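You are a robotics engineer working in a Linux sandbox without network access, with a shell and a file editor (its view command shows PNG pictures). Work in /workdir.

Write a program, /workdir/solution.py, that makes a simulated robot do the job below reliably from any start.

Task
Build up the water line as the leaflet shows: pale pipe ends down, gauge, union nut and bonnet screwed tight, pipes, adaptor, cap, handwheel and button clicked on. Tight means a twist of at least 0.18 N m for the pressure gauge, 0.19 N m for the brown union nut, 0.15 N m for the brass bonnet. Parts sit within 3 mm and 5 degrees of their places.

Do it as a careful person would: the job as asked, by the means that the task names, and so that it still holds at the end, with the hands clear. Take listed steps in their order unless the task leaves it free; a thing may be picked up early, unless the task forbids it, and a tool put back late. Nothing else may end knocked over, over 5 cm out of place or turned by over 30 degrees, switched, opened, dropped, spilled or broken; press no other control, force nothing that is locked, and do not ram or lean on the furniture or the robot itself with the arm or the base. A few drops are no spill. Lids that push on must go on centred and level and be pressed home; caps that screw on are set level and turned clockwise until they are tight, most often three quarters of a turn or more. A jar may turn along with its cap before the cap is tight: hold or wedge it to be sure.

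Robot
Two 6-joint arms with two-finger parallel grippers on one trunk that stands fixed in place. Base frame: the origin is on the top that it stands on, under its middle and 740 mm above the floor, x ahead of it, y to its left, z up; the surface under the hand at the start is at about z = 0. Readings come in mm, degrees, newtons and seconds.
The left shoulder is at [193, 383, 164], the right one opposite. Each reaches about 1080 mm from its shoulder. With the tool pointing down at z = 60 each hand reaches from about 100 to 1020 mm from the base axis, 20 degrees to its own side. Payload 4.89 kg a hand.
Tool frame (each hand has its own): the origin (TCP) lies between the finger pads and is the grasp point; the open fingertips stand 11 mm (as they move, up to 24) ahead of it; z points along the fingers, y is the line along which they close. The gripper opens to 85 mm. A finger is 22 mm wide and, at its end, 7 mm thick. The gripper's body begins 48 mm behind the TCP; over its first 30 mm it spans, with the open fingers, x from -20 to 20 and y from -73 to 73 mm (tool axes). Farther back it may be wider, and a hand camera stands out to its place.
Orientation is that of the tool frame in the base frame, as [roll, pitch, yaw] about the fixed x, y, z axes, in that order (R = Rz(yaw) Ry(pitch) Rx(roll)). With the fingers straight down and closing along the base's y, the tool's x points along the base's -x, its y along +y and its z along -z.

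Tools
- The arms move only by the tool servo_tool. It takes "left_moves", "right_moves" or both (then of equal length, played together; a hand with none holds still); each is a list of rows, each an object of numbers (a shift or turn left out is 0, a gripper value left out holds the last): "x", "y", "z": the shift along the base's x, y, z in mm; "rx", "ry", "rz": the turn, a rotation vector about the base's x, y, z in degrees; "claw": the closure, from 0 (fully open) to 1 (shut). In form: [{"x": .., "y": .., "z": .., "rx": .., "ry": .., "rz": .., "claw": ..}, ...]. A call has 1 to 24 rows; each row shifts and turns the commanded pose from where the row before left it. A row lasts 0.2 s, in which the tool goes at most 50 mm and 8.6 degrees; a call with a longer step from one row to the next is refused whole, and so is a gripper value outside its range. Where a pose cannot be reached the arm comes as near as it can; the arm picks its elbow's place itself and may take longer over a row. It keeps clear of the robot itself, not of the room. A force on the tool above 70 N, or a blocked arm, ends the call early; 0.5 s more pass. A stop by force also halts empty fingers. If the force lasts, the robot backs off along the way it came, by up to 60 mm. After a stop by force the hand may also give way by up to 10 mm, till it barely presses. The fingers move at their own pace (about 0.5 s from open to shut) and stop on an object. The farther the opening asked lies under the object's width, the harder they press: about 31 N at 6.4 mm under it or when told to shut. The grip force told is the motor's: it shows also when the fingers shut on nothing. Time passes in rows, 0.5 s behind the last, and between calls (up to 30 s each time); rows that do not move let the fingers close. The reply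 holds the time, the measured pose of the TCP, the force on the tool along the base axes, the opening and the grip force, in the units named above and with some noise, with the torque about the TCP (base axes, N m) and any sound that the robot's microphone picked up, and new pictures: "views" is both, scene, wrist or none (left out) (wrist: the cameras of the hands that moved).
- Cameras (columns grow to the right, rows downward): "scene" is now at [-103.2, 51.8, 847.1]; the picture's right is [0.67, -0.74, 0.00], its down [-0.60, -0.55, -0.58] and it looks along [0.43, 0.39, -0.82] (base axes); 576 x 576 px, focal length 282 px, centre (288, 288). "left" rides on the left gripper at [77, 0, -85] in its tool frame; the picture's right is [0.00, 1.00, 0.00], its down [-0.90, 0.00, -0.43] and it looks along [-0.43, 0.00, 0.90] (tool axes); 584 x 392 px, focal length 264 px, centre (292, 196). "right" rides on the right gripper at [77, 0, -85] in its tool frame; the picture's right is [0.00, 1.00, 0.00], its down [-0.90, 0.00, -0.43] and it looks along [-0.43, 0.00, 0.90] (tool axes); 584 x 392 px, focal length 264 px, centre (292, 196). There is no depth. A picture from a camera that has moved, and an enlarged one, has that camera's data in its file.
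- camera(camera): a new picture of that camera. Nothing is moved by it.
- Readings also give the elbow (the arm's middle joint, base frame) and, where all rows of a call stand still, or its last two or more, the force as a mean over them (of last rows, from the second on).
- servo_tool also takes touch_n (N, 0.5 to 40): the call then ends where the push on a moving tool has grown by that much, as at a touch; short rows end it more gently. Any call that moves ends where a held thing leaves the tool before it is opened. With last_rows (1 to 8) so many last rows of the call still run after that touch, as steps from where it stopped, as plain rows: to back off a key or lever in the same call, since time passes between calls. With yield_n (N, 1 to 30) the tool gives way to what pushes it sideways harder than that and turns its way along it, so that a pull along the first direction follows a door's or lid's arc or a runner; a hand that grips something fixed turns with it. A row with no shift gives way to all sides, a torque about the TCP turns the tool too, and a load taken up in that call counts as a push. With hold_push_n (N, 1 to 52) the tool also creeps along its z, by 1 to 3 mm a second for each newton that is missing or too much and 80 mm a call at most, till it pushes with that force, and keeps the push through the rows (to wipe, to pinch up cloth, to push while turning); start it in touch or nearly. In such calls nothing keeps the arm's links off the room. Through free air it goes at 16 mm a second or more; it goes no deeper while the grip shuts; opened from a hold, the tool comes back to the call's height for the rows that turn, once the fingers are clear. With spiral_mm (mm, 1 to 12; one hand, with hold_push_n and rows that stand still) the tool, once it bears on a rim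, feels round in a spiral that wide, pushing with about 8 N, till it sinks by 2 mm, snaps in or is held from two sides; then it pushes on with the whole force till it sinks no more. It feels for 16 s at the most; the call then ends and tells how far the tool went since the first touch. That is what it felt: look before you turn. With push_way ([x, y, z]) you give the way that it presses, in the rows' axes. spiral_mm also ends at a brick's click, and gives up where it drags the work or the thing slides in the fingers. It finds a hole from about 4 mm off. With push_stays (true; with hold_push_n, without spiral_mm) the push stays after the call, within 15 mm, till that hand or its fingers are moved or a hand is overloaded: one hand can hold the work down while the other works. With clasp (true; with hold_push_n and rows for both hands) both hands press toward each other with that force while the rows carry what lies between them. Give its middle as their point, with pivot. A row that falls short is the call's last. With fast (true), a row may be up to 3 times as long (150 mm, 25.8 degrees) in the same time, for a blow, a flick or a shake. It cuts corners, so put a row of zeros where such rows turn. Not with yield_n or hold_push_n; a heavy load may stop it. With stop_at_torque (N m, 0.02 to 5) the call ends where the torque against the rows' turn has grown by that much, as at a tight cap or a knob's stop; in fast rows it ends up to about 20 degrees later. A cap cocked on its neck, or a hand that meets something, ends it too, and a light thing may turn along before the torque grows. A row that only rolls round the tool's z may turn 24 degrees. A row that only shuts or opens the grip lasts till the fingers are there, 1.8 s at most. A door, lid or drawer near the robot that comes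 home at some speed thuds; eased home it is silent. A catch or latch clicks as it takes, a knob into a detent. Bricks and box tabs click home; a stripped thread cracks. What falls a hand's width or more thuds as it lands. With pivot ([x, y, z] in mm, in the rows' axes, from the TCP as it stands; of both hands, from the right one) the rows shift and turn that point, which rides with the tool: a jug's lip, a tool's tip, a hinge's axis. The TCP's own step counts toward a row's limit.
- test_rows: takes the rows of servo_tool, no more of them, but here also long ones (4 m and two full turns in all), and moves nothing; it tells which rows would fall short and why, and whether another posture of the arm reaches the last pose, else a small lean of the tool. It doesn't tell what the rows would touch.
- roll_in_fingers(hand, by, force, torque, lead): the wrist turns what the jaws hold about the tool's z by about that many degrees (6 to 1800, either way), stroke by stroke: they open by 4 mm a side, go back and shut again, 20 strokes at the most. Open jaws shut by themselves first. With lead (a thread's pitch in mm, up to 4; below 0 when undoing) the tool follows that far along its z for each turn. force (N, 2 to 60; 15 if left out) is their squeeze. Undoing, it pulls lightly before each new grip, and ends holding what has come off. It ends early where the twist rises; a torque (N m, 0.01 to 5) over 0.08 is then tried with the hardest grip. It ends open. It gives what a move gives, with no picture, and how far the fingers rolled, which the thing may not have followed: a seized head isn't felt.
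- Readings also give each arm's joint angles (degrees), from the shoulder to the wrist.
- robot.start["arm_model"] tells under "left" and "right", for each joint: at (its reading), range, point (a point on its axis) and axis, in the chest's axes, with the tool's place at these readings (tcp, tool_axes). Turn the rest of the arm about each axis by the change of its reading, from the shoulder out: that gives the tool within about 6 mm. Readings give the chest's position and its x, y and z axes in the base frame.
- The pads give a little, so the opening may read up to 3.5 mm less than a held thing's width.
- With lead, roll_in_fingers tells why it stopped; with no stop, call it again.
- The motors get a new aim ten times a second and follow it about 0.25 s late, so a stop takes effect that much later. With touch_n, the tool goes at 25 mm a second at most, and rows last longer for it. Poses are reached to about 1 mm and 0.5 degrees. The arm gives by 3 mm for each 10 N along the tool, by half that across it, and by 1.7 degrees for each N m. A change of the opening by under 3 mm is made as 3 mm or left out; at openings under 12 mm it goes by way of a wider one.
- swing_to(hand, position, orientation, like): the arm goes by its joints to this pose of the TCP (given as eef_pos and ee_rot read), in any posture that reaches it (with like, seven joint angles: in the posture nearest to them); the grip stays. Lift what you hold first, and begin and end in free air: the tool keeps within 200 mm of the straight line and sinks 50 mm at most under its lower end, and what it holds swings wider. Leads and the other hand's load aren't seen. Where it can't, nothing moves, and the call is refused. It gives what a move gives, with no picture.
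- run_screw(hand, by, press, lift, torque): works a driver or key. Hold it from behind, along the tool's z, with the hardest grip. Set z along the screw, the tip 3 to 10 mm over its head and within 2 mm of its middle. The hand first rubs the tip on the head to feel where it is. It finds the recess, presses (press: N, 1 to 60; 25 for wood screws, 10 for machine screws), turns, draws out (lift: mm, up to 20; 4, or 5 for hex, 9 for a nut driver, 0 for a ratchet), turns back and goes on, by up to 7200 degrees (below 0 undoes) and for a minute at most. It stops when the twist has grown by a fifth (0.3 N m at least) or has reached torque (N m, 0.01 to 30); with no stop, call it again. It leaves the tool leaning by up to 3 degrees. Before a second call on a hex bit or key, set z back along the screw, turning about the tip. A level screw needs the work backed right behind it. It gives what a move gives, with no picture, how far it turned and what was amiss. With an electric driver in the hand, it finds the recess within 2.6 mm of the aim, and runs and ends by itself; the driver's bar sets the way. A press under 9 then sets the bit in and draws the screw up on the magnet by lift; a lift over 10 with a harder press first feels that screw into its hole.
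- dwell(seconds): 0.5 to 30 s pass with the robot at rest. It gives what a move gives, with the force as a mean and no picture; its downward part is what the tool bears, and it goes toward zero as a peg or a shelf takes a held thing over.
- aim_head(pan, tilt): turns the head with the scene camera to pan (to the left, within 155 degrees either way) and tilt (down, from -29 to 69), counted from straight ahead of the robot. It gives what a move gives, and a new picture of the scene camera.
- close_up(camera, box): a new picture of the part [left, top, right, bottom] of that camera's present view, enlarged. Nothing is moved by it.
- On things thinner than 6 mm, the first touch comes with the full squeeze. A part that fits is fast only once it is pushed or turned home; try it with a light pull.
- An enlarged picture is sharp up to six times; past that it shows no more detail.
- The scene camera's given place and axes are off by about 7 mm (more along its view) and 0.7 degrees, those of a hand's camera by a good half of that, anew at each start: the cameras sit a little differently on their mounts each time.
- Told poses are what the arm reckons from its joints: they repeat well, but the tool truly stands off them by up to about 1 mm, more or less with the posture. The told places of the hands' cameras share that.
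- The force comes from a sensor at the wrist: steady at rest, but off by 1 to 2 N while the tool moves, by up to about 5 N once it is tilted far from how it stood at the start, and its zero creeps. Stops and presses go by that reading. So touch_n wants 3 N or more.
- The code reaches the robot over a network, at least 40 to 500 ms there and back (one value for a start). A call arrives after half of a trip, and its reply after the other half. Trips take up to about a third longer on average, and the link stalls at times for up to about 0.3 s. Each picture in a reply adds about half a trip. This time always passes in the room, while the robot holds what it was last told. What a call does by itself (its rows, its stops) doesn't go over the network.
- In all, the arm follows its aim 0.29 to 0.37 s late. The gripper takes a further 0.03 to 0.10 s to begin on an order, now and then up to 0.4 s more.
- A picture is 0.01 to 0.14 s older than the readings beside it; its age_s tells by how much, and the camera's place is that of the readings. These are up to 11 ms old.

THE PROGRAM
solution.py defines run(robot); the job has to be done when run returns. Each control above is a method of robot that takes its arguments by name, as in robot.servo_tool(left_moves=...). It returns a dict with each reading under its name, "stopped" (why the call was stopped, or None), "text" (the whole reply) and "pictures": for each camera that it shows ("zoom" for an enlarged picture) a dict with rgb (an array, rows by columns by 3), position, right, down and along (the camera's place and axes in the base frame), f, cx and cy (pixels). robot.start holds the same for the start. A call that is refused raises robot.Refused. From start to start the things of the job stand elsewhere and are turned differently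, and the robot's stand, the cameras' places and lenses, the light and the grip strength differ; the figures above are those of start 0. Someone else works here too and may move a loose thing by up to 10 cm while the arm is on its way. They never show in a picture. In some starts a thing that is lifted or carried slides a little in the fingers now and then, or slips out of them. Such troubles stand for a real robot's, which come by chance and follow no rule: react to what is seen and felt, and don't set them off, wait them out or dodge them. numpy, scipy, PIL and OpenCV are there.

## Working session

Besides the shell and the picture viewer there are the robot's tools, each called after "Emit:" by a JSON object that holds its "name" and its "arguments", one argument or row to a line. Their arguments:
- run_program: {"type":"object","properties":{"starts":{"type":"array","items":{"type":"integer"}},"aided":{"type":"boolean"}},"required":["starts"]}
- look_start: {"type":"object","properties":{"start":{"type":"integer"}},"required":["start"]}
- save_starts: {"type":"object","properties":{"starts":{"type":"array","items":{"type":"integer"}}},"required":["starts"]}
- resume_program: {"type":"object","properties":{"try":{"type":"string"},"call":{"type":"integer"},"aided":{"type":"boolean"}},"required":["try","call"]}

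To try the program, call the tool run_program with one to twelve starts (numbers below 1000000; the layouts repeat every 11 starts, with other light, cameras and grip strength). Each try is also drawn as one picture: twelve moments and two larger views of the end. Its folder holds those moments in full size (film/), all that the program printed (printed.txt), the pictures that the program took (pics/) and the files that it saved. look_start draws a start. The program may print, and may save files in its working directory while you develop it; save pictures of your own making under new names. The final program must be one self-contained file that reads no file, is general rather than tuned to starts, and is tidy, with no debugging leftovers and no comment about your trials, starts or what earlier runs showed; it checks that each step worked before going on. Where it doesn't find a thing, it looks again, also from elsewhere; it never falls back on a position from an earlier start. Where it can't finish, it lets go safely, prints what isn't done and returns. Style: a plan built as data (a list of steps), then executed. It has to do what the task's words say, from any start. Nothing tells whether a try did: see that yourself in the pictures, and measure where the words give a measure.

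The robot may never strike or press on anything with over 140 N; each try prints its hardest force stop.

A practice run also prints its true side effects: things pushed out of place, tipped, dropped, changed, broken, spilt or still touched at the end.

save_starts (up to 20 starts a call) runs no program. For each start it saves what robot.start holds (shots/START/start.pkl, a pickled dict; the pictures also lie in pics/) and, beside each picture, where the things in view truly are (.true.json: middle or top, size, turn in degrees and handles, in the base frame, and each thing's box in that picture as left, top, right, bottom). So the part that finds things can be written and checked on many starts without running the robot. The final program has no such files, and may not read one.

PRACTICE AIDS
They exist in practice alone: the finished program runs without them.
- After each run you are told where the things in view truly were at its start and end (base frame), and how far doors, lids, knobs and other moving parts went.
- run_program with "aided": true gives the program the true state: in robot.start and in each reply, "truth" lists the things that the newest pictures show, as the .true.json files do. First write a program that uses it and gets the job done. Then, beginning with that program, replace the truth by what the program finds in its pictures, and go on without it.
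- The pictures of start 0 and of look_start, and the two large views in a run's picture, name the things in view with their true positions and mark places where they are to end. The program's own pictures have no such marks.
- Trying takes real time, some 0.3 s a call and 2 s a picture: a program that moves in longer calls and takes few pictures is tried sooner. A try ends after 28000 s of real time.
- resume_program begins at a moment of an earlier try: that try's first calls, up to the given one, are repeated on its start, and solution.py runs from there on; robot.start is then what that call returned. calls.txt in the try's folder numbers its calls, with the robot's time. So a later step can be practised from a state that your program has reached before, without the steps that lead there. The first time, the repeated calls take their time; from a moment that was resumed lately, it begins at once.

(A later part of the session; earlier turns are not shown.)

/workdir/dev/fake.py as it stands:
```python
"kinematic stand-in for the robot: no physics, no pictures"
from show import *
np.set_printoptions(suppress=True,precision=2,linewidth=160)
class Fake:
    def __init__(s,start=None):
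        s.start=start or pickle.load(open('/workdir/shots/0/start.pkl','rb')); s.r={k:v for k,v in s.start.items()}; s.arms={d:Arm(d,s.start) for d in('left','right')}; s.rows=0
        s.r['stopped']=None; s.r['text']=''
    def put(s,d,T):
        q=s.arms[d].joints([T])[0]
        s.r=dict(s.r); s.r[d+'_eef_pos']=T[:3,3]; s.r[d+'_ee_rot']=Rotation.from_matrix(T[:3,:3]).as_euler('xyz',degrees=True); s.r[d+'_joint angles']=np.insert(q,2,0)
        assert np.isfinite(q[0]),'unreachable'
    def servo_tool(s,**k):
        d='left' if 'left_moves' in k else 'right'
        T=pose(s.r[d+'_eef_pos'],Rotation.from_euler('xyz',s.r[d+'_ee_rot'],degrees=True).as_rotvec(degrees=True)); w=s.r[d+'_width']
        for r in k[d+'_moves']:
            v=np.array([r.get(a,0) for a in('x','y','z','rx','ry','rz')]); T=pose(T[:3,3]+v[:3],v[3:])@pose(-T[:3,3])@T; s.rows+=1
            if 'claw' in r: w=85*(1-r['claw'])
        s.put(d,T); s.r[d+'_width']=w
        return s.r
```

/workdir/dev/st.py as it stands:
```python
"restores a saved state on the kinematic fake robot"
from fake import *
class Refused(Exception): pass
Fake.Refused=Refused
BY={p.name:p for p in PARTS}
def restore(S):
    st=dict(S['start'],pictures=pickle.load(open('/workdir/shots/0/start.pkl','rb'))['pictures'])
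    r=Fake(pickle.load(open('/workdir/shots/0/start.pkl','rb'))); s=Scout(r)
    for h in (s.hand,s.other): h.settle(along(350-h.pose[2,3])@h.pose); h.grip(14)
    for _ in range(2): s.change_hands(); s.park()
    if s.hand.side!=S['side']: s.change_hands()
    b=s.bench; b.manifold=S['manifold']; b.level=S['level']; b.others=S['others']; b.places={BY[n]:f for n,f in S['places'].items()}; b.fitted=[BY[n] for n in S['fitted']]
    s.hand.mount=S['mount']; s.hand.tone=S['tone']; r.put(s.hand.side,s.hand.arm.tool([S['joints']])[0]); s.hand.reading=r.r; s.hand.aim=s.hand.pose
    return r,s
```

Emit:
{"name": "run_program", "arguments": {
  "starts": [5,8,0,1],
  "aided": true
}}

```text
start 5: the program ran to its end; ended at 1506 s after 897 calls; force stops 0; side effects: none; picture: runs/032_start5/film.png
truly, at the start (base frame, mm): orange strainer washer middle [475.0, 490.0, 8.0], turned 168.0 degrees; black union gasket middle [403.0, 503.0, 6.0], turned -70.0 degrees; brown union tail middle [344.0, 634.0, 18.0], turned -17.0 degrees; brass jumper middle [407.0, 274.0, 15.0], turned 95.0 degrees; chrome cover dome middle [219.0, 141.0, 12.0], turned -123.0 degrees; long brown pipe middle [298.0, 744.0, 13.0], turned 79.0 degrees; blue adaptor middle [465.0, 640.0, 17.0], turned 85.0 degrees; brass bonnet middle [518.0, 125.0, 13.0], turned 47.0 degrees; brown union nut middle [263.0, 529.0, 12.0], turned 106.0 degrees; pressure gauge middle [152.0, 650.0, 23.0], turned -35.0 degrees; short brown pipe middle [467.0, 354.0, 13.0], turned -153.0 degrees; red handwheel middle [271.0, 381.0, 11.0], turned -10.0 degrees; white test cap middle [232.0, 636.0, 13.0], turned -93.0 degrees; blue index button middle [293.0, 160.0, 7.0], turned -154.0 degrees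; red cement tile middle [440.0, -5.0, 8.0], turned -85.0 degrees; blue cement tile middle [355.0, -5.0, 8.0], turned 94.0 degrees
truly, at the end (base frame, mm): orange strainer washer middle [475.0, 490.0, 8.0], turned 168.0 degrees; black union gasket middle [340.0, 425.0, 69.0], turned -77.0 degrees; brown union tail middle [341.0, 424.0, 87.0], turned -46.0 degrees; brass jumper middle [339.0, 331.0, 69.0], turned 109.0 degrees; chrome cover dome middle [339.0, 330.0, 76.0], turned -77.0 degrees; long brown pipe middle [340.0, 520.0, 95.0], turned 165.0 degrees; blue adaptor middle [340.0, 520.0, 140.0], turned -154.0 degrees; brass bonnet middle [340.0, 330.0, 90.0], turned 153.0 degrees; brown union nut middle [263.0, 529.0, 12.0], turned 106.0 degrees; pressure gauge middle [152.0, 650.0, 23.0], turned -35.0 degrees; short brown pipe middle [467.0, 354.0, 13.0], turned -153.0 degrees; red handwheel middle [271.0, 381.0, 11.0], turned -10.0 degrees; white test cap middle [232.0, 636.0, 13.0], turned -93.0 degrees; blue index button middle [293.0, 160.0, 7.0], turned -154.0 degrees; orange socket tester middle [300.0, 825.0, 35.0], turned -90.0 degrees; white dimmer knob middle [230.0, 820.0, 8.0], turned -90.0 degrees
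brown union tail: the fingers missed the brown union tail; looking again
brown union nut: the brown union nut can't be gripped where it lies; looking again
brown union nut: the brown union nut can't be gripped where it lies; looking again
brown union nut: the brown union nut can't be gripped where it lies; looking again
brown union nut: the brown union nut can't be gripped where it lies; looking again
brown union nut: the brown union nut can't be gripped where it lies; looking again
brown union nut: the brown union nut can't be gripped where it lies; looking again
brown union nut: the brown union nut can't be gripped where it lies; looking again
brown union nut: the brown union nut can't be gripped where it lies; looking again
Stopped: the brown union nut would not go on.
Not done: brown union nut, orange strainer washer, pressure gauge, red handwheel, short brown pipe, blue index button, white test cap.

start 8: the program ran to its end; ended at 1903 s after 861 calls; force stops 0; side effects: none; picture: runs/032_start8/film.png
truly, at the start (base frame, mm): orange strainer washer middle [318.0, -55.0, 8.0], turned 165.0 degrees; black union gasket middle [183.0, -313.0, 6.0], turned 104.0 degrees; brown union tail middle [407.0, -225.0, 18.0], turned 91.0 degrees; brass jumper middle [258.0, -461.0, 15.0], turned -77.0 degrees; chrome cover dome middle [420.0, -322.0, 12.0], turned 55.0 degrees; long brown pipe middle [268.0, 14.0, 13.0], turned 91.0 degrees; blue adaptor middle [101.0, -105.0, 17.0], turned 165.0 degrees; brass bonnet middle [218.0, -528.0, 13.0], turned 53.0 degrees; brown union nut middle [261.0, -370.0, 12.0], turned 11.0 degrees; pressure gauge middle [233.0, -148.0, 23.0], turned 66.0 degrees; short brown pipe middle [562.0, 5.0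, 13.0], turned -91.0 degrees; red handwheel middle [354.0, -514.0, 11.0], turned -67.0 degrees; white test cap middle [445.0, -147.0, 13.0], turned 54.0 degrees; blue index button middle [422.0, -534.0, 7.0], turned -99.0 degrees; orange socket tester middle [300.0, 125.0, 35.0], turned -90.0 degrees; green cross spacer middle [260.0, -805.0, 13.0], turned -90.0 degrees
truly, at the end (base frame, mm): orange strainer washer middle [340.0, -180.0, 158.0], turned 99.0 degrees; brown union tail middle [340.0, -275.0, 87.0], turned 76.0 degrees; chrome cover dome middle [339.0, -370.0, 76.0], turned 74.0 degrees; long brown pipe middle [340.0, -180.0, 95.0], turned -58.0 degrees; blue adaptor middle [340.0, -180.0, 140.0], turned -140.0 degrees; brass bonnet middle [340.0, -370.0, 90.0], turned 165.0 degrees; brown union nut middle [340.0, -275.0, 72.0], turned 118.0 degrees; pressure gauge middle [341.0, -180.0, 176.0], turned 8.0 degrees; short brown pipe middle [562.0, 5.0, 13.0], turned -91.0 degrees; red handwheel middle [354.0, -514.0, 11.0], turned -67.0 degrees; white test cap middle [445.0, -147.0, 13.0], turned 54.0 degrees; blue index button middle [422.0, -534.0, 7.0], turned -99.0 degrees; green cross spacer middle [260.0, -745.0, 13.0], turned -78.0 degrees; green cross spacer middle [260.0, -805.0, 13.0], turned -90.0 degrees; red cement tile middle [355.0, -790.0, 8.0], turned 177.0 degrees; green cross spacer middle [260.0, -685.0, 13.0], turned -66.0 degrees
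brown union nut: the fingers missed the brown union nut; looking again
pressure gauge: there is no room to hold the blue adaptor; looking again
pressure gauge: there is no room to hold the blue adaptor; looking again
pressure gauge: there is no room to hold the blue adaptor; looking again
pressure gauge: there is no room to hold the blue adaptor; looking again
pressure gauge: there is no room to hold the blue adaptor; looking again
pressure gauge: there is no room to hold the blue adaptor; looking again
pressure gauge: there is no room to hold the blue adaptor; looking again
pressure gauge: there is no room to hold the blue adaptor; looking again
Stopped: the pressure gauge would not go on.
Not done: pressure gauge, red handwheel, short brown pipe, blue index button, white test cap.

start 0: the program ran to its end; ended at 1904 s after 794 calls; force stops 0; side effects: none; picture: runs/032_start0/film.png
truly, at the start (base frame, mm): orange strainer washer middle [411.0, 508.0, 8.0], turned 0.0 degrees; black union gasket middle [147.0, 696.0, 6.0], turned 123.0 degrees; brown union tail middle [179.0, 589.0, 18.0], turned -28.0 degrees; chrome cover dome middle [61.0, 264.0, 12.0], turned 90.0 degrees; long brown pipe middle [256.0, 608.0, 13.0], turned -121.0 degrees; blue adaptor middle [367.0, 322.0, 17.0], turned -54.0 degrees; brass bonnet middle [367.0, 94.0, 13.0], turned -74.0 degrees; brown union nut middle [222.0, 141.0, 12.0], turned -81.0 degrees; pressure gauge middle [344.0, 712.0, 23.0], turned -81.0 degrees; short brown pipe middle [162.0, 482.0, 13.0], turned -131.0 degrees; red handwheel middle [361.0, 197.0, 11.0], turned -62.0 degrees; white test cap middle [525.0, 608.0, 13.0], turned 73.0 degrees; orange socket tester middle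 [250.0, 775.0, 35.0], turned -90.0 degrees; white dimmer knob middle [180.0, 770.0, 8.0], turned -90.0 degrees; blue dimmer module middle [180.0, 840.0, 21.0], turned -85.0 degrees; white cover plate middle [335.0, 885.0, 6.0], turned -95.0 degrees
truly, at the end (base frame, mm): orange strainer washer middle [291.0, 471.0, 158.0], turned -17.0 degrees; black union gasket middle [290.0, 375.0, 68.0], turned 45.0 degrees; brown union tail middle [290.0, 375.0, 86.0], turned -73.0 degrees; chrome cover dome middle [290.0, 280.0, 76.0], turned -105.0 degrees; long brown pipe middle [290.0, 470.0, 95.0], turned 103.0 degrees; blue adaptor middle [291.0, 470.0, 141.0], turned 92.0 degrees; pressure gauge middle [292.0, 471.0, 177.0], turned -137.0 degrees; short brown pipe middle [162.0, 482.0, 13.0], turned -131.0 degrees; red handwheel middle [361.0, 197.0, 11.0], turned -62.0 degrees; white test cap middle [525.0, 608.0, 13.0], turned 73.0 degrees; orange socket tester middle [250.0, 775.0, 35.0], turned -90.0 degrees; white dimmer knob middle [180.0, 770.0, 8.0], turned -90.0 degrees; blue dimmer module middle [180.0, 840.0, 21.0], turned -85.0 degrees; white cover plate middle [335.0, 885.0, 6.0], turned -95.0 degrees; white switch module middle [180.0, 920.0, 15.0], turned -96.0 degrees
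brass bonnet: the brass bonnet is not where it was; looking again
brass bonnet: the brass bonnet doesn't find its way in; looking again
pressure gauge: there is no room to hold the blue adaptor; looking again
pressure gauge: there is no room to hold the blue adaptor; looking again
pressure gauge: there is no room to hold the blue adaptor; looking again
pressure gauge: there is no room to hold the blue adaptor; looking again
pressure gauge: there is no room to hold the blue adaptor; looking again
pressure gauge: there is no room to hold the blue adaptor; looking again
pressure gauge: there is no room to hold the blue adaptor; looking again
pressure gauge: there is no room to hold the blue adaptor; looking again
Stopped: the pressure gauge would not go on.
Not done: pressure gauge, red handwheel, short brown pipe, blue index button, white test cap.

start 1: the program ran to its end; ended at 1700 s after 798 calls; force stops 0; side effects: none; picture: runs/032_start1/film.png
truly, at the start (base frame, mm): orange strainer washer middle [276.0, 2.0, 8.0], turned -152.0 degrees; black union gasket middle [150.0, -320.0, 6.0], turned 3.0 degrees; brown union tail middle [206.0, -276.0, 18.0], turned 173.0 degrees; brass jumper middle [516.0, -544.0, 15.0], turned -32.0 degrees; chrome cover dome middle [433.0, -477.0, 12.0], turned -3.0 degrees; long brown pipe middle [244.0, -218.0, 13.0], turned 174.0 degrees; blue adaptor middle [364.0, 103.0, 17.0], turned -6.0 degrees; pressure gauge middle [281.0, -64.0, 23.0], turned -1.0 degrees; short brown pipe middle [123.0, -129.0, 13.0], turned 74.0 degrees; red handwheel middle [306.0, -564.0, 11.0], turned 5.0 degrees; white test cap middle [413.0, -150.0, 13.0], turned 119.0 degrees; blue index button middle [456.0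, -418.0, 7.0], turned 9.0 degrees; orange socket tester middle [300.0, 125.0, 35.0], turned -90.0 degrees; red cement tile middle [355.0, -790.0, 8.0], turned 177.0 degrees; blue cement tile middle [440.0, -790.0, 8.0], turned 3.0 degrees; leaflet middle [614.0, -980.0, 133.0], turned -90.0 degrees
truly, at the end (base frame, mm): brown union tail middle [340.0, -276.0, 87.0], turned 113.0 degrees; chrome cover dome middle [341.0, -370.0, 76.0], turned 13.0 degrees; long brown pipe middle [340.0, -180.0, 95.0], turned -89.0 degrees; blue adaptor middle [340.0, -180.0, 140.0], turned 79.0 degrees; brass bonnet middle [340.0, -370.0, 90.0], turned -44.0 degrees; brown union nut middle [340.0, -275.0, 72.0], turned -2.0 degrees; pressure gauge middle [340.0, -180.0, 176.0], turned -36.0 degrees; short brown pipe middle [340.0, -276.0, 112.0], turned 69.0 degrees; red handwheel middle [340.0, -370.0, 115.0], turned 37.0 degrees; white test cap middle [340.0, -276.0, 133.0], turned 59.0 degrees; green cross spacer middle [260.0, -745.0, 13.0], turned -78.0 degrees; green cross spacer middle [260.0, -805.0, 13.0], turned -90.0 degrees; red cement tile middle [355.0, -790.0, 8.0], turned 177.0 degrees; green cross spacer middle [260.0, -685.0, 13.0], turned -66.0 degrees; blue cement tile middle [355.0, -705.0, 8.0], turned 94.0 degrees; blue cement tile middle [440.0, -790.0, 8.0], turned 3.0 degrees
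brown union nut: the arm fell short of its way; looking again
The water line is built.
```

```bash
cd /workdir; awk 'NR%8==1' /tmp/mon.txt | head -30; for s in 5 8 0 1; do echo == $s; grep -A1 -E "TROUBLE|!!|cpu" runs/032_start$s/log.txt | grep -E "TROUBLE|!!|cpu" | cut -c1-250 | head -6; tail -1 runs/032_start$s/log.txt; done
```

```text
01:45:29 362 0.30 1
01:47:30 2373 1.06 17
01:49:30 2403 2.08 17
01:51:31 2413 0.57 17
01:53:31 2354 0.37 17
01:55:31 2476 0.90 17
01:57:31 2330 0.51 17
01:59:31 2259 0.95 17
02:01:32 2382 0.49 17
02:03:32 2270 0.39 17
02:05:32 2263 0.62 17
02:07:32 1323 0.77 10
02:09:32 344 0.40 1
02:11:33 329 0.06 1
02:13:33 332 0.05 1
02:15:33 336 0.00 1
02:17:33 312 0.00 1
02:19:33 299 0.00 1
02:21:33 293 0.02 1
02:23:34 280 0.00 1
02:25:34 285 0.02 1
02:27:34 283 0.00 1
02:29:34 282 0.00 1
02:31:34 275 0.04 1
02:33:34 277 0.05 1
02:35:35 271 0.00 1
02:37:35 273 0.00 1
02:39:35 273 0.00 1
02:41:35 275 0.00 1
02:43:35 275 0.00 1
== 5
565 TROUBLE Trouble('the fingers missed the brown union tail') call 279 ['do', 'bring', 'fetch', 'take']
846 TROUBLE Trouble("the brown union nut can't be gripped where it lies") call 431 ['do', 'bring', 'fetch', 'plan_standing']
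912 TROUBLE Trouble("the brown union nut can't be gripped where it lies") call 489 ['do', 'bring', 'fetch', 'plan_standing']
994 TROUBLE Trouble("the brown union nut can't be gripped where it lies") call 547 ['do', 'bring', 'fetch', 'plan_standing']
1074 TROUBLE Trouble("the brown union nut can't be gripped where it lies") call 605 ['do', 'bring', 'fetch', 'plan_standing']
1157 TROUBLE Trouble("the brown union nut can't be gripped where it lies") call 663 ['do', 'bring', 'fetch', 'plan_standing']
1506 cpu 274
== 8
976 TROUBLE Trouble('the fingers missed the brown union nut') call 458 ['do', 'bring', 'fetch', 'take']
1575 TROUBLE Trouble('there is no room to hold the blue adaptor') call 739 ['do', 'screw', '__enter__', 'steadying', 'holding_pose']
1619 TROUBLE Trouble('there is no room to hold the blue adaptor') call 756 ['do', 'screw', '__enter__', 'steadying', 'holding_pose']
1662 TROUBLE Trouble('there is no room to hold the blue adaptor') call 772 ['do', 'screw', '__enter__', 'steadying', 'holding_pose']
1706 TROUBLE Trouble('there is no room to hold the blue adaptor') call 788 ['do', 'screw', '__enter__', 'steadying', 'holding_pose']
1749 TROUBLE Trouble('there is no room to hold the blue adaptor') call 805 ['do', 'screw', '__enter__', 'steadying', 'holding_pose']
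1903 cpu 153
== 0
402 TROUBLE Trouble('the brass bonnet is not where it was') call 185 ['do', 'bring', 'fetch', 'take', 'measure']
626 TROUBLE Trouble("the brass bonnet doesn't find its way in") call 285 ['do', 'bring']
1598 TROUBLE Trouble('there is no room to hold the blue adaptor') call 673 ['do', 'screw', '__enter__', 'steadying', 'holding_pose']
1639 TROUBLE Trouble('there is no room to hold the blue adaptor') call 689 ['do', 'screw', '__enter__', 'steadying', 'holding_pose']
1679 TROUBLE Trouble('there is no room to hold the blue adaptor') call 705 ['do', 'screw', '__enter__', 'steadying', 'holding_pose']
1719 TROUBLE Trouble('there is no room to hold the blue adaptor') call 721 ['do', 'screw', '__enter__', 'steadying', 'holding_pose']
1904 cpu 208
== 1
998 TROUBLE Trouble('the arm fell short of its way') call 487 ['do', 'check', 'on_line', 'visit', 'go', 'travel']
1700 cpu 106
1700 cpu 106
```

View /workdir/runs/032_start1/film.png

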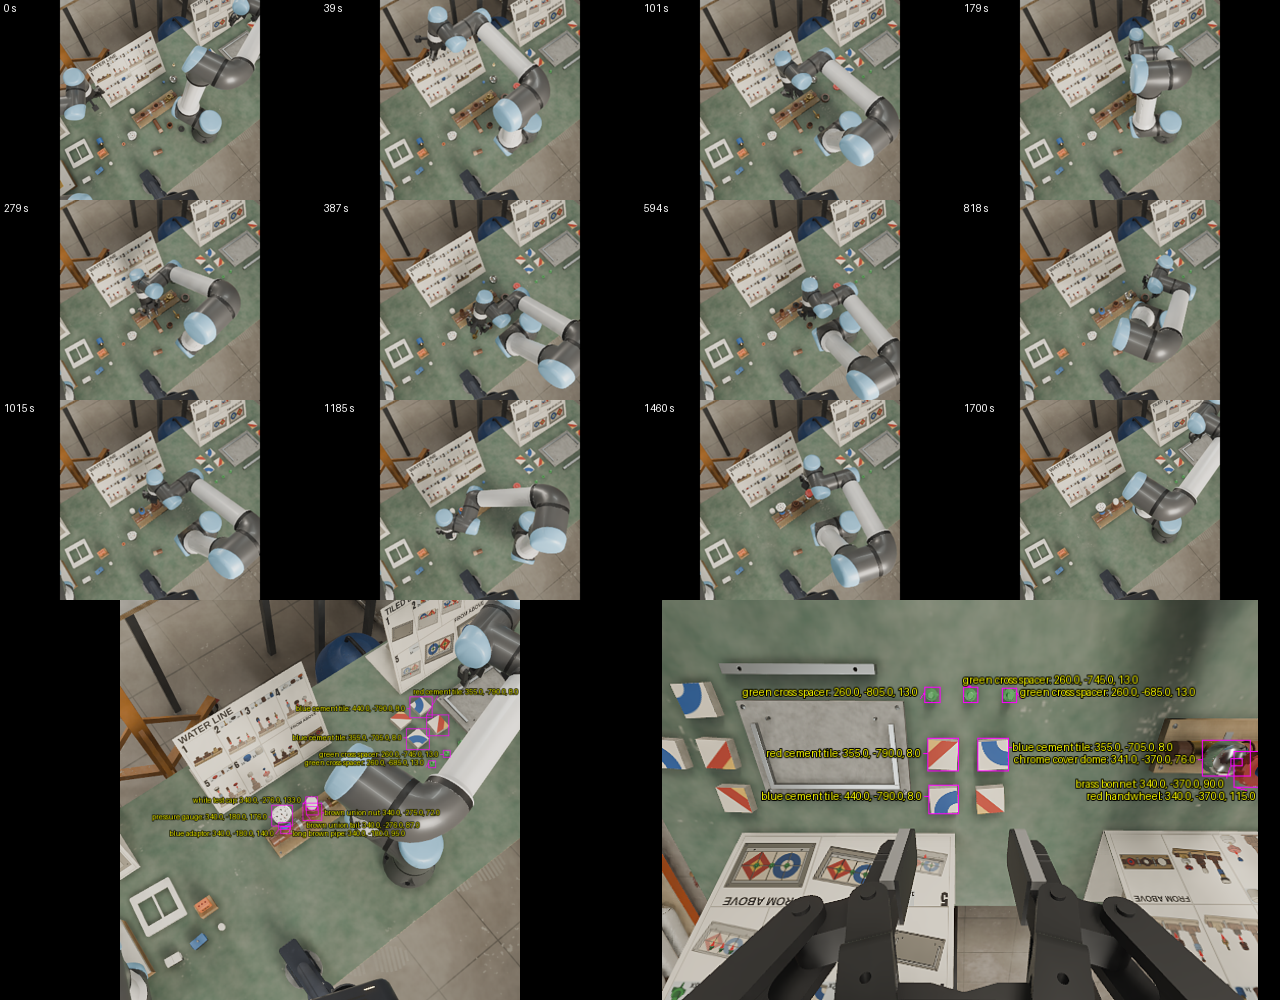

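```bash
cd /workdir
echo "--- 5"; awk '$1>=275 && $1<=281' runs/032_start5/moves.txt | cut -c1-220; grep -n -B3 -A8 "missed the brown union tail" runs/032_start5/log.txt | cut -c1-200; echo "--- 8"; awk '$1>=454 && $1<=459' runs/032_start8/moves.txt | cut -c1-220;  grep -n -B3 -A8 "missed the brown union nut" runs/032_start8/log.txt | cut -c1-200; echo "--- 1"; awk '$1>=483 && $1<=490' runs/032_start1/moves.txt | cut -c1-420
```

```text
--- 5
275 557.8 l 16 [7.4, 359.1, -41.8, -28.1, -11.9, 47.5]   -> [343.9, 632.7, 114.4] P  F [0.0, 0.2, 0.8] M -0.03 w 43.2 0.1  
277 559.5 l 2 [-0.3, 0.6, -9.5, -0.1, 0.0, 0.1]   -> [343.3, 633.5, 105.1] P  F [-0.2, 0.3, 0.6] M -0.03 w 43.2 0.0  
278 563.4 l 15 [0.3, -0.2, -65.2, -0.1, -0.1, 0.2]  {'touch_n': 7} -> [343.7, 633.6, 39.0] P  F [-0.6, 0.3, 0.6] M -0.01 w 43.2 0.0  
279 564.7 l 1 [0, 0, 0, 0, 0, 0] 0.0  -> [343.7, 633.6, 39.0] P  F [-0.4, 0.2, 0.6] M -0.02 w 0.0 30.4  
280 565.7 l 1 [0.0, 0.0, 0.0, 0.0, 0.0, 0.0]   -> [343.7, 633.6, 39.0] P  F [-0.1, 0.2, 0.6] M -0.02 w 0.0 30.9  
281 566.9 l 1 [0, 0, 0, 0, 0, 0] 6.0  -> [343.7, 633.6, 39.0] P  F [-0.6, 0.2, 0.7] M -0.02 w 6.0 0.0  
46-558   measure brown union tail sup 0.84 d [-0.2  0.   0. ] lean 0.0 | err [-0. -1.] foot 0.0 tilt 0
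47-558   measure brown union tail sup 0.39 d [ 0.5 -1.   0. ] lean 180.0 | err [ 2. -3.] foot 0.0 tilt 0
48-558   measure brown union tail sup 0.38 d [0.  1.8 0. ] lean 95.0 | err [-2.  3.] foot 0.0 tilt 0
49:565 TROUBLE Trouble('the fingers missed the brown union tail') call 279 ['do', 'bring', 'fetch', 'take']
50-631  chart {'button': (293, 159, 0), 'adaptor': (466, 639, 90), 'cap': (232, 637, 0), 'nut': (263, 529, 0), 'pipe': (468, 352, 90), 'handwheel': (270, 380, 0), 'tail': (403, 704, 0), 'gauge': (152,
51-   missing []
52-654   measure brown union tail sup 0.92 d [0.1 1.1 0. ] lean 0.0 | err [ 1. -1.] foot 0.0 tilt 0
53-654   measure brown union tail sup 0.44 d [-2.2  1.9  0. ] lean 95.0 | err [ 2. -0.] foot 0.0 tilt 0
54-654   measure brown union tail sup 0.47 d [1.8 2.2 0. ] lean 180.0 | err [0. 2.] foot 0.0 tilt 0
55-661   take True slant 0 w 31.5 40.5
56-668   in_hand brown union tail sup 0.88 d [-0.3 -0.9 -1.1] lean 0.5 | err [ 0. -1.] foot 134.0 tilt 2
57-668   receiver black union gasket sup 0.93 d [-0.1 -0.4  0. ] lean 0.0 | err [ 0. -1.] foot 63.0 tilt 0
--- 8
454 968.9 r 15 [-72.6, 56.9, -34.6, -46.3, 21.1, -51.6]   -> [271.9, -364.0, 108.2] P  F [-0.1, -0.5, -0.1] M -0.01 w 64.8 0.0  
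456 971.0 r 2 [-1.3, -0.2, -9.9, 0.1, 0.3, 0.1]   -> [270.6, -364.0, 98.9] P  F [0.2, 0.3, 0.4] M 0.01 w 64.8 0.0  
457 975.0 r 15 [-7.4, -4.5, -65.1, -0.3, -0.1, 0.0]  {'touch_n': 7} -> [263.2, -368.6, 34.6] P  F [-0.9, 0.3, 0.4] M 0.02 w 64.8 0.0  
458 976.5 r 1 [0, 0, 0, 0, 0, 0] 0.0  -> [263.0, -368.5, 33.8] P  F [-0.5, 0.7, 0.3] M -0.01 w 0.0 19.5  
459 977.7 r 1 [0.0, 0.0, 0.0, 0.0, 0.0, 0.0]   -> [263.0, -368.5, 33.8] P  F [-0.9, 0.4, 0.3] M -0.01 w 0.0 19.7  
76-962 STEP brown union nut call 453
77-969   measure brown union nut sup 0.86 d [-0.9 -0.   0. ] lean 0.0 | err [0. 0.] foot 0.0 tilt 0
78-969   measure brown union nut sup 0.28 d [ 2.7 -1.4  0. ] lean 180.0 | err [5. 1.] foot 0.0 tilt 0
79:976 TROUBLE Trouble('the fingers missed the brown union nut') call 458 ['do', 'bring', 'fetch', 'take']
80-1059  chart {'button': (422, -535, 0), 'handwheel': (354, -514, 0), 'gauge': (233, -149, 0), 'cap': (445, -147, 0), 'washer': (318, -56, 0), 'nut': (219, -413, 0), 'pipe': (562, 4, 90)} 
81-   missing []
82-1083   measure brown union nut sup 0.82 d [ 0.7 -0.2  0. ] lean 0.0 | err [-0.  0.] foot 0.0 tilt 0
83-1083   measure brown union nut sup 0.18 d [1.3 2.4 0. ] lean 180.0 | err [1. 2.] foot 0.0 tilt 0
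84-1091   take True slant 23 w 53.6 23.5
85-1098   in_hand brown union nut sup 0.91 d [ 0.2  0.3 -0. ] lean 0.1 | err [1. 1.] foot 40.0 tilt 0
86-1112   measure brown union nut sup 0.82 d [ 0.2 -0.3  0. ] lean 0.0 | err [0. 1.] foot 0.0 tilt 0
87-1112   measure brown union nut sup 0.32 d [ 1.6 -0.4  0. ] lean 180.0 | err [5. 1.] foot 0.0 tilt 0
--- 1
483 986.6 r 2 [0.0, 0.0, -0.0, 0.0, 0.0, -3.0]   -> [347.5, -279.7, 91.9] P [ 7.2 -5.5 66.6] F [-5.5, -34.9, 6.7] M 0.38 w 52.9 31.8  
484 988.7 r 1 [0, 0, 0, 0, 0, 0] 65.0  -> [347.4, -279.8, 91.9] P [ 7.1 -5.6 66.6] F [-0.5, 0.6, 0.5] M 0.03 w 65.5 0.1  
485 990.7 r 6 [-0.4, 0.2, 50.0, 0.0, 0.0, 0.0]   -> [348.2, -270.3, 140.5] P  F [-0.3, 0.0, 0.2] M 0.03 w 65.5 0.1  
486 996.4 r 24 [-12.1, 0.4, 15.5, 4.9, -2.3, -141.5]   -> [335.7, -270.2, 155.9] P  F [-0.6, 0.3, 0.4] M 0.04 w 65.5 0.0  
487 997.8 r 3 [-0.8, -0.2, 0.5, 0.4, -0.2, -5.9]   -> [335.8, -270.2, 157.0] P  F [-0.6, 0.3, 0.6] M 0.02 w 65.5 0.1  
488 998.9 r 1 [0.0, 0.0, 0.0, 0.0, 0.0, 0.0]   -> [335.8, -270.2, 157.0] P  F [-0.5, 0.2, 0.3] M 0.03 w 65.5 0.0  
489 1000.4 r 3 [-7.6, -3.7, 6.1, 0.9, 1.2, 0.1]   -> [327.7, -273.8, 162.0] P  F [-0.3, 0.4, 0.4] M 0.03 w 65.5 0.0  
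```

```bash
cd /workdir; grep -n -A32 "STEP brass bonnet" runs/032_start0/log.txt | cut -c1-330; awk '$1>=272 && $1<=290' runs/032_start0/moves.txt | cut -c1-320
```

```text
33:393 STEP brass bonnet call 182
34-402   measure brass bonnet sup 0.42 d [-3.4 -3.2  0. ] lean 90.0 | err [10.  3.] foot 0.0 tilt 90
35-402   measure brass bonnet sup 0.29 d [-1.7  1.6  0. ] lean 0.0 | err [3. 4.] foot 0.0 tilt 90
36-402 TROUBLE Trouble('the brass bonnet is not where it was') call 185 ['do', 'bring', 'fetch', 'take', 'measure']
37-506  chart {'button': (290, 118, 0), 'cap': (526, 608, 0), 'nut': (222, 140, 0), 'gauge': (344, 712, 0), 'handwheel': (362, 196, 0), 'adaptor': (367, 321, 90), 'pipe': (163, 482, 90), 'tail': (179, 590, 0), 'washer': (411, 507, 0), 'bonnet': (368, 93, 90), 'dome': (60, 264, 0)} 
38-   missing []
39-545   measure brass bonnet sup 0.71 d [2.4 0.3 0. ] lean 90.0 | err [ 1. -1.] foot 0.0 tilt 90
40-553   take True slant 37 w 30.8 30.9
41-562   in_hand brass bonnet sup 0.78 d [ 0.4 -0.7  0.6] lean 0.4 | err [ 1. -1.] foot 39.0 tilt 0
42-578   measure brass bonnet sup 0.76 d [-1.1 -1.   0. ] lean 0.0 | err [ 1. -0.] foot 0.0 tilt 0
43-578   measure brass bonnet sup 0.33 d [ 1.3 -1.3  0. ] lean 180.0 | err [-5. -2.] foot 0.0 tilt 0
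44-578   measure brass bonnet sup 0.30 d [ 2.  -0.4  0. ] lean 90.0 | err [17.  2.] foot 0.0 tilt 0
45-586   take True slant 0 w 26.9 31.1
46-593   in_hand brass bonnet sup 0.77 d [-0.3 -0.3 -2.2] lean 0.3 | err [-0. -1.] foot 143.0 tilt 0
47-593   receiver brass jumper sup 0.92 d [-0.1 -0.1  0. ] lean 0.0 | err [ 0. -0.] foot 54.0 tilt 0
48-593   receiver port sup 0.99 d [0.3 0.1 0. ] lean 0.0
49-626 TROUBLE Trouble("the brass bonnet doesn't find its way in") call 285 ['do', 'bring']
50-727  chart {'button': (290, 118, 0), 'gauge': (345, 712, 0), 'nut': (222, 140, 0), 'handwheel': (361, 196, 0), 'cap': (526, 608, 0), 'bonnet': (401, 401, 0), 'adaptor': (368, 321, 90), 'tail': (179, 589, 0), 'pipe': (162, 482, 90), 'washer': (411, 507, 0), 'dome': (60, 264, 0)} 
51-   missing []
52-763   measure brass bonnet sup 0.81 d [-0.6  2.   0. ] lean 0.0 | err [ 0. -0.] foot 0.0 tilt 0
53-763   measure brass bonnet sup 0.33 d [-1.   0.2  0. ] lean 90.0 | err [ -4. -14.] foot 0.0 tilt 0
54-763   measure brass bonnet sup 0.37 d [-1.2 -0.3  0. ] lean 180.0 | err [2. 6.] foot 0.0 tilt 0
55-771   take True slant 0 w 26.9 31.0
56-778   in_hand brass bonnet sup 0.81 d [ 0.1 -0.1 -0.6] lean 0.6 | err [0. 0.] foot 143.0 tilt 0
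57-778   receiver brass jumper sup 0.89 d [-0.3  0.2  0. ] lean 0.0 | err [ 0. -0.] foot 54.0 tilt 0
58-778   receiver port sup 0.86 d [0.2 0.1 0. ] lean 0.0
59-790   in at 67.4 (meets 66.3) snaps 0
60-927   on_line brass bonnet sup 0.79 d [ 0.4 -0.3  1.2] lean 0.5 | err [ 1. -1.] foot 61.0 tilt 0
61-927 STEP brown union tail call 416
62-936   measure brown union tail sup 0.91 d [-2.8 -2.2  0. ] lean 0.0 | err [-1.  0.] foot 0.0 tilt 0
63-936   measure brown union tail sup 0.36 d [ 0.3 -0.2  0. ] lean 95.0 | err [-4. -0.] foot 0.0 tilt 0
64-936   measure brown union tail sup 0.31 d [-2.6 -0.3  0. ] lean 180.0 | err [-5.  0.] foot 0.0 tilt 0
65-944   take True slant 38 w 32.0 30.9
275 599.1 l 13 [-1.1, -0.1, -56.4, -0.1, 0.2, 0.3]  {'touch_n': 5} -> [290.8, 280.0, 120.6] P [  0.5 -95.   89. ] F [-0.2, 0.3, -1.8] M 0.02 w 26.9 30.5  
276 604.6 l 24 [0.0, 0.2, -21.4, -0.1, 0.2, -0.2]  {'touch_n': 4} -> [290.1, 279.8, 100.8] P [ -0.5 -95.4  69.2] F [-0.5, -2.7, -0.9] M 0.02 w 26.9 30.4 STOP 
277 608.7 l 2 [0.0, 0.0, 0.0, 0.0, 0.0, 0.0]  {'hold_push_n': 6, 'spiral_mm': 3} -> [290.0, 279.8, 100.8] P [ -0.4 -95.5  69.2] F [0.9, -0.9, 0.0] M 0.01 w 26.9 31.4 STOP ['the left tool went since the first touch: [-0.1, 0.0, -0.1]', 'stopped in row 2 (left hand): it sank and bears again, or is held from two sides; th
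278 610.1 l 2 [0.0, 0.0, 0.5, 0.0, 0.0, 0.0]   -> [290.0, 279.8, 100.8] P [ -0.5 -95.5  69.2] F [1.1, 0.4, -3.7] M 0.04 w 26.9 30.3  
279 611.9 l 8 [0.0, 0.0, -6.9, 0.0, 0.0, 0.0]  {'touch_n': 5} -> [290.0, 279.8, 100.8] P [ -0.4 -95.5  69.2] F [0.3, 0.3, -0.4] M 0.04 w 26.9 31.0 STOP 
280 616.0 l 2 [0.0, 0.0, 0.0, 0.0, 0.0, 0.0]  {'hold_push_n': 6, 'spiral_mm': 3} -> [290.0, 279.8, 100.7] P [ -0.5 -95.4  69.1] F [0.2, 0.7, -0.1] M 0.03 w 26.9 30.7 STOP ['the left tool went since the first touch: [0.0, 0.0, -0.1]', 'stopped in row 2 (left hand): it sank and bears again, or is held from two sides; the
281 617.5 l 2 [0.0, 0.0, 0.5, 0.0, 0.0, 0.0]   -> [290.0, 279.8, 100.7] P [ -0.5 -95.4  69.1] F [1.5, -0.5, -4.0] M 0.02 w 26.9 31.2  
282 619.2 l 8 [0.0, 0.0, -6.8, 0.0, 0.0, 0.0]  {'touch_n': 5} -> [290.0, 279.8, 100.7] P [ -0.5 -95.4  69.1] F [0.5, -0.6, -0.5] M 0.03 w 26.9 31.1 STOP 
283 623.3 l 2 [0.0, 0.0, 0.0, 0.0, 0.0, 0.0]  {'hold_push_n': 6, 'spiral_mm': 3} -> [290.0, 279.8, 100.6] P [ -0.5 -95.4  69. ] F [0.0, 0.4, -0.8] M 0.02 w 26.9 30.3 STOP ['the left tool went since the first touch: [0.0, 0.0, -0.1]', 'stopped in row 2 (left hand): it sank and bears again, or is held from two sides; the
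284 624.7 l 2 [0.0, 0.0, 0.5, 0.0, 0.0, 0.0]   -> [290.0, 279.8, 100.6] P [ -0.5 -95.4  69. ] F [1.4, -0.3, -3.8] M 0.01 w 26.9 30.9  
285 626.5 l 8 [0.0, 0.0, -6.7, 0.0, 0.0, 0.0]  {'touch_n': 5} -> [290.0, 279.8, 100.6] P [ -0.5 -95.4  69. ] F [0.6, -0.5, -0.7] M 0.03 w 26.9 31.0 STOP 
286 627.7 l 1 [0.0, 0.0, 0.0, 0.0, 0.0, 0.0]   -> [290.0, 279.8, 100.6] P [ -0.5 -95.4  69. ] F [0.8, -0.3, -0.6] M 0.02 w 26.9 30.7  
287 629.3 l 3 [0.0, 0.0, 10.0, 0.0, 0.0, 0.0]   -> [290.1, 279.6, 110.4] P [ -0.3 -95.6  78.8] F [0.2, 0.1, -2.1] M -0.02 w 26.9 30.7  
288 631.5 l 6 [0.0, 0.0, 50.0, 0.0, 0.0, 0.0]   -> [289.7, 279.7, 161.1] P [ -0.7 -95.6 129.5] F [0.4, 0.5, -1.9] M -0.01 w 26.9 30.7  
289 634.6 l 10 [111.3, 121.3, -79.4, -0.0, -0.0, 30.0]   -> [400.6, 400.6, 80.5] P [110.6  25.5  48.9] F [0.7, 0.5, -1.7] M -0.01 w 26.9 31.2  
290 639.2 l 20 [0.4, 0.4, -58.8, -0.1, -0.1, -0.1]  {'touch_n': 3} -> [401.1, 401.0, 34.1] P [111.1  25.8   2.5] F [0.9, 0.0, -0.7] M 0.01 w 26.9 30.6 STOP 
```

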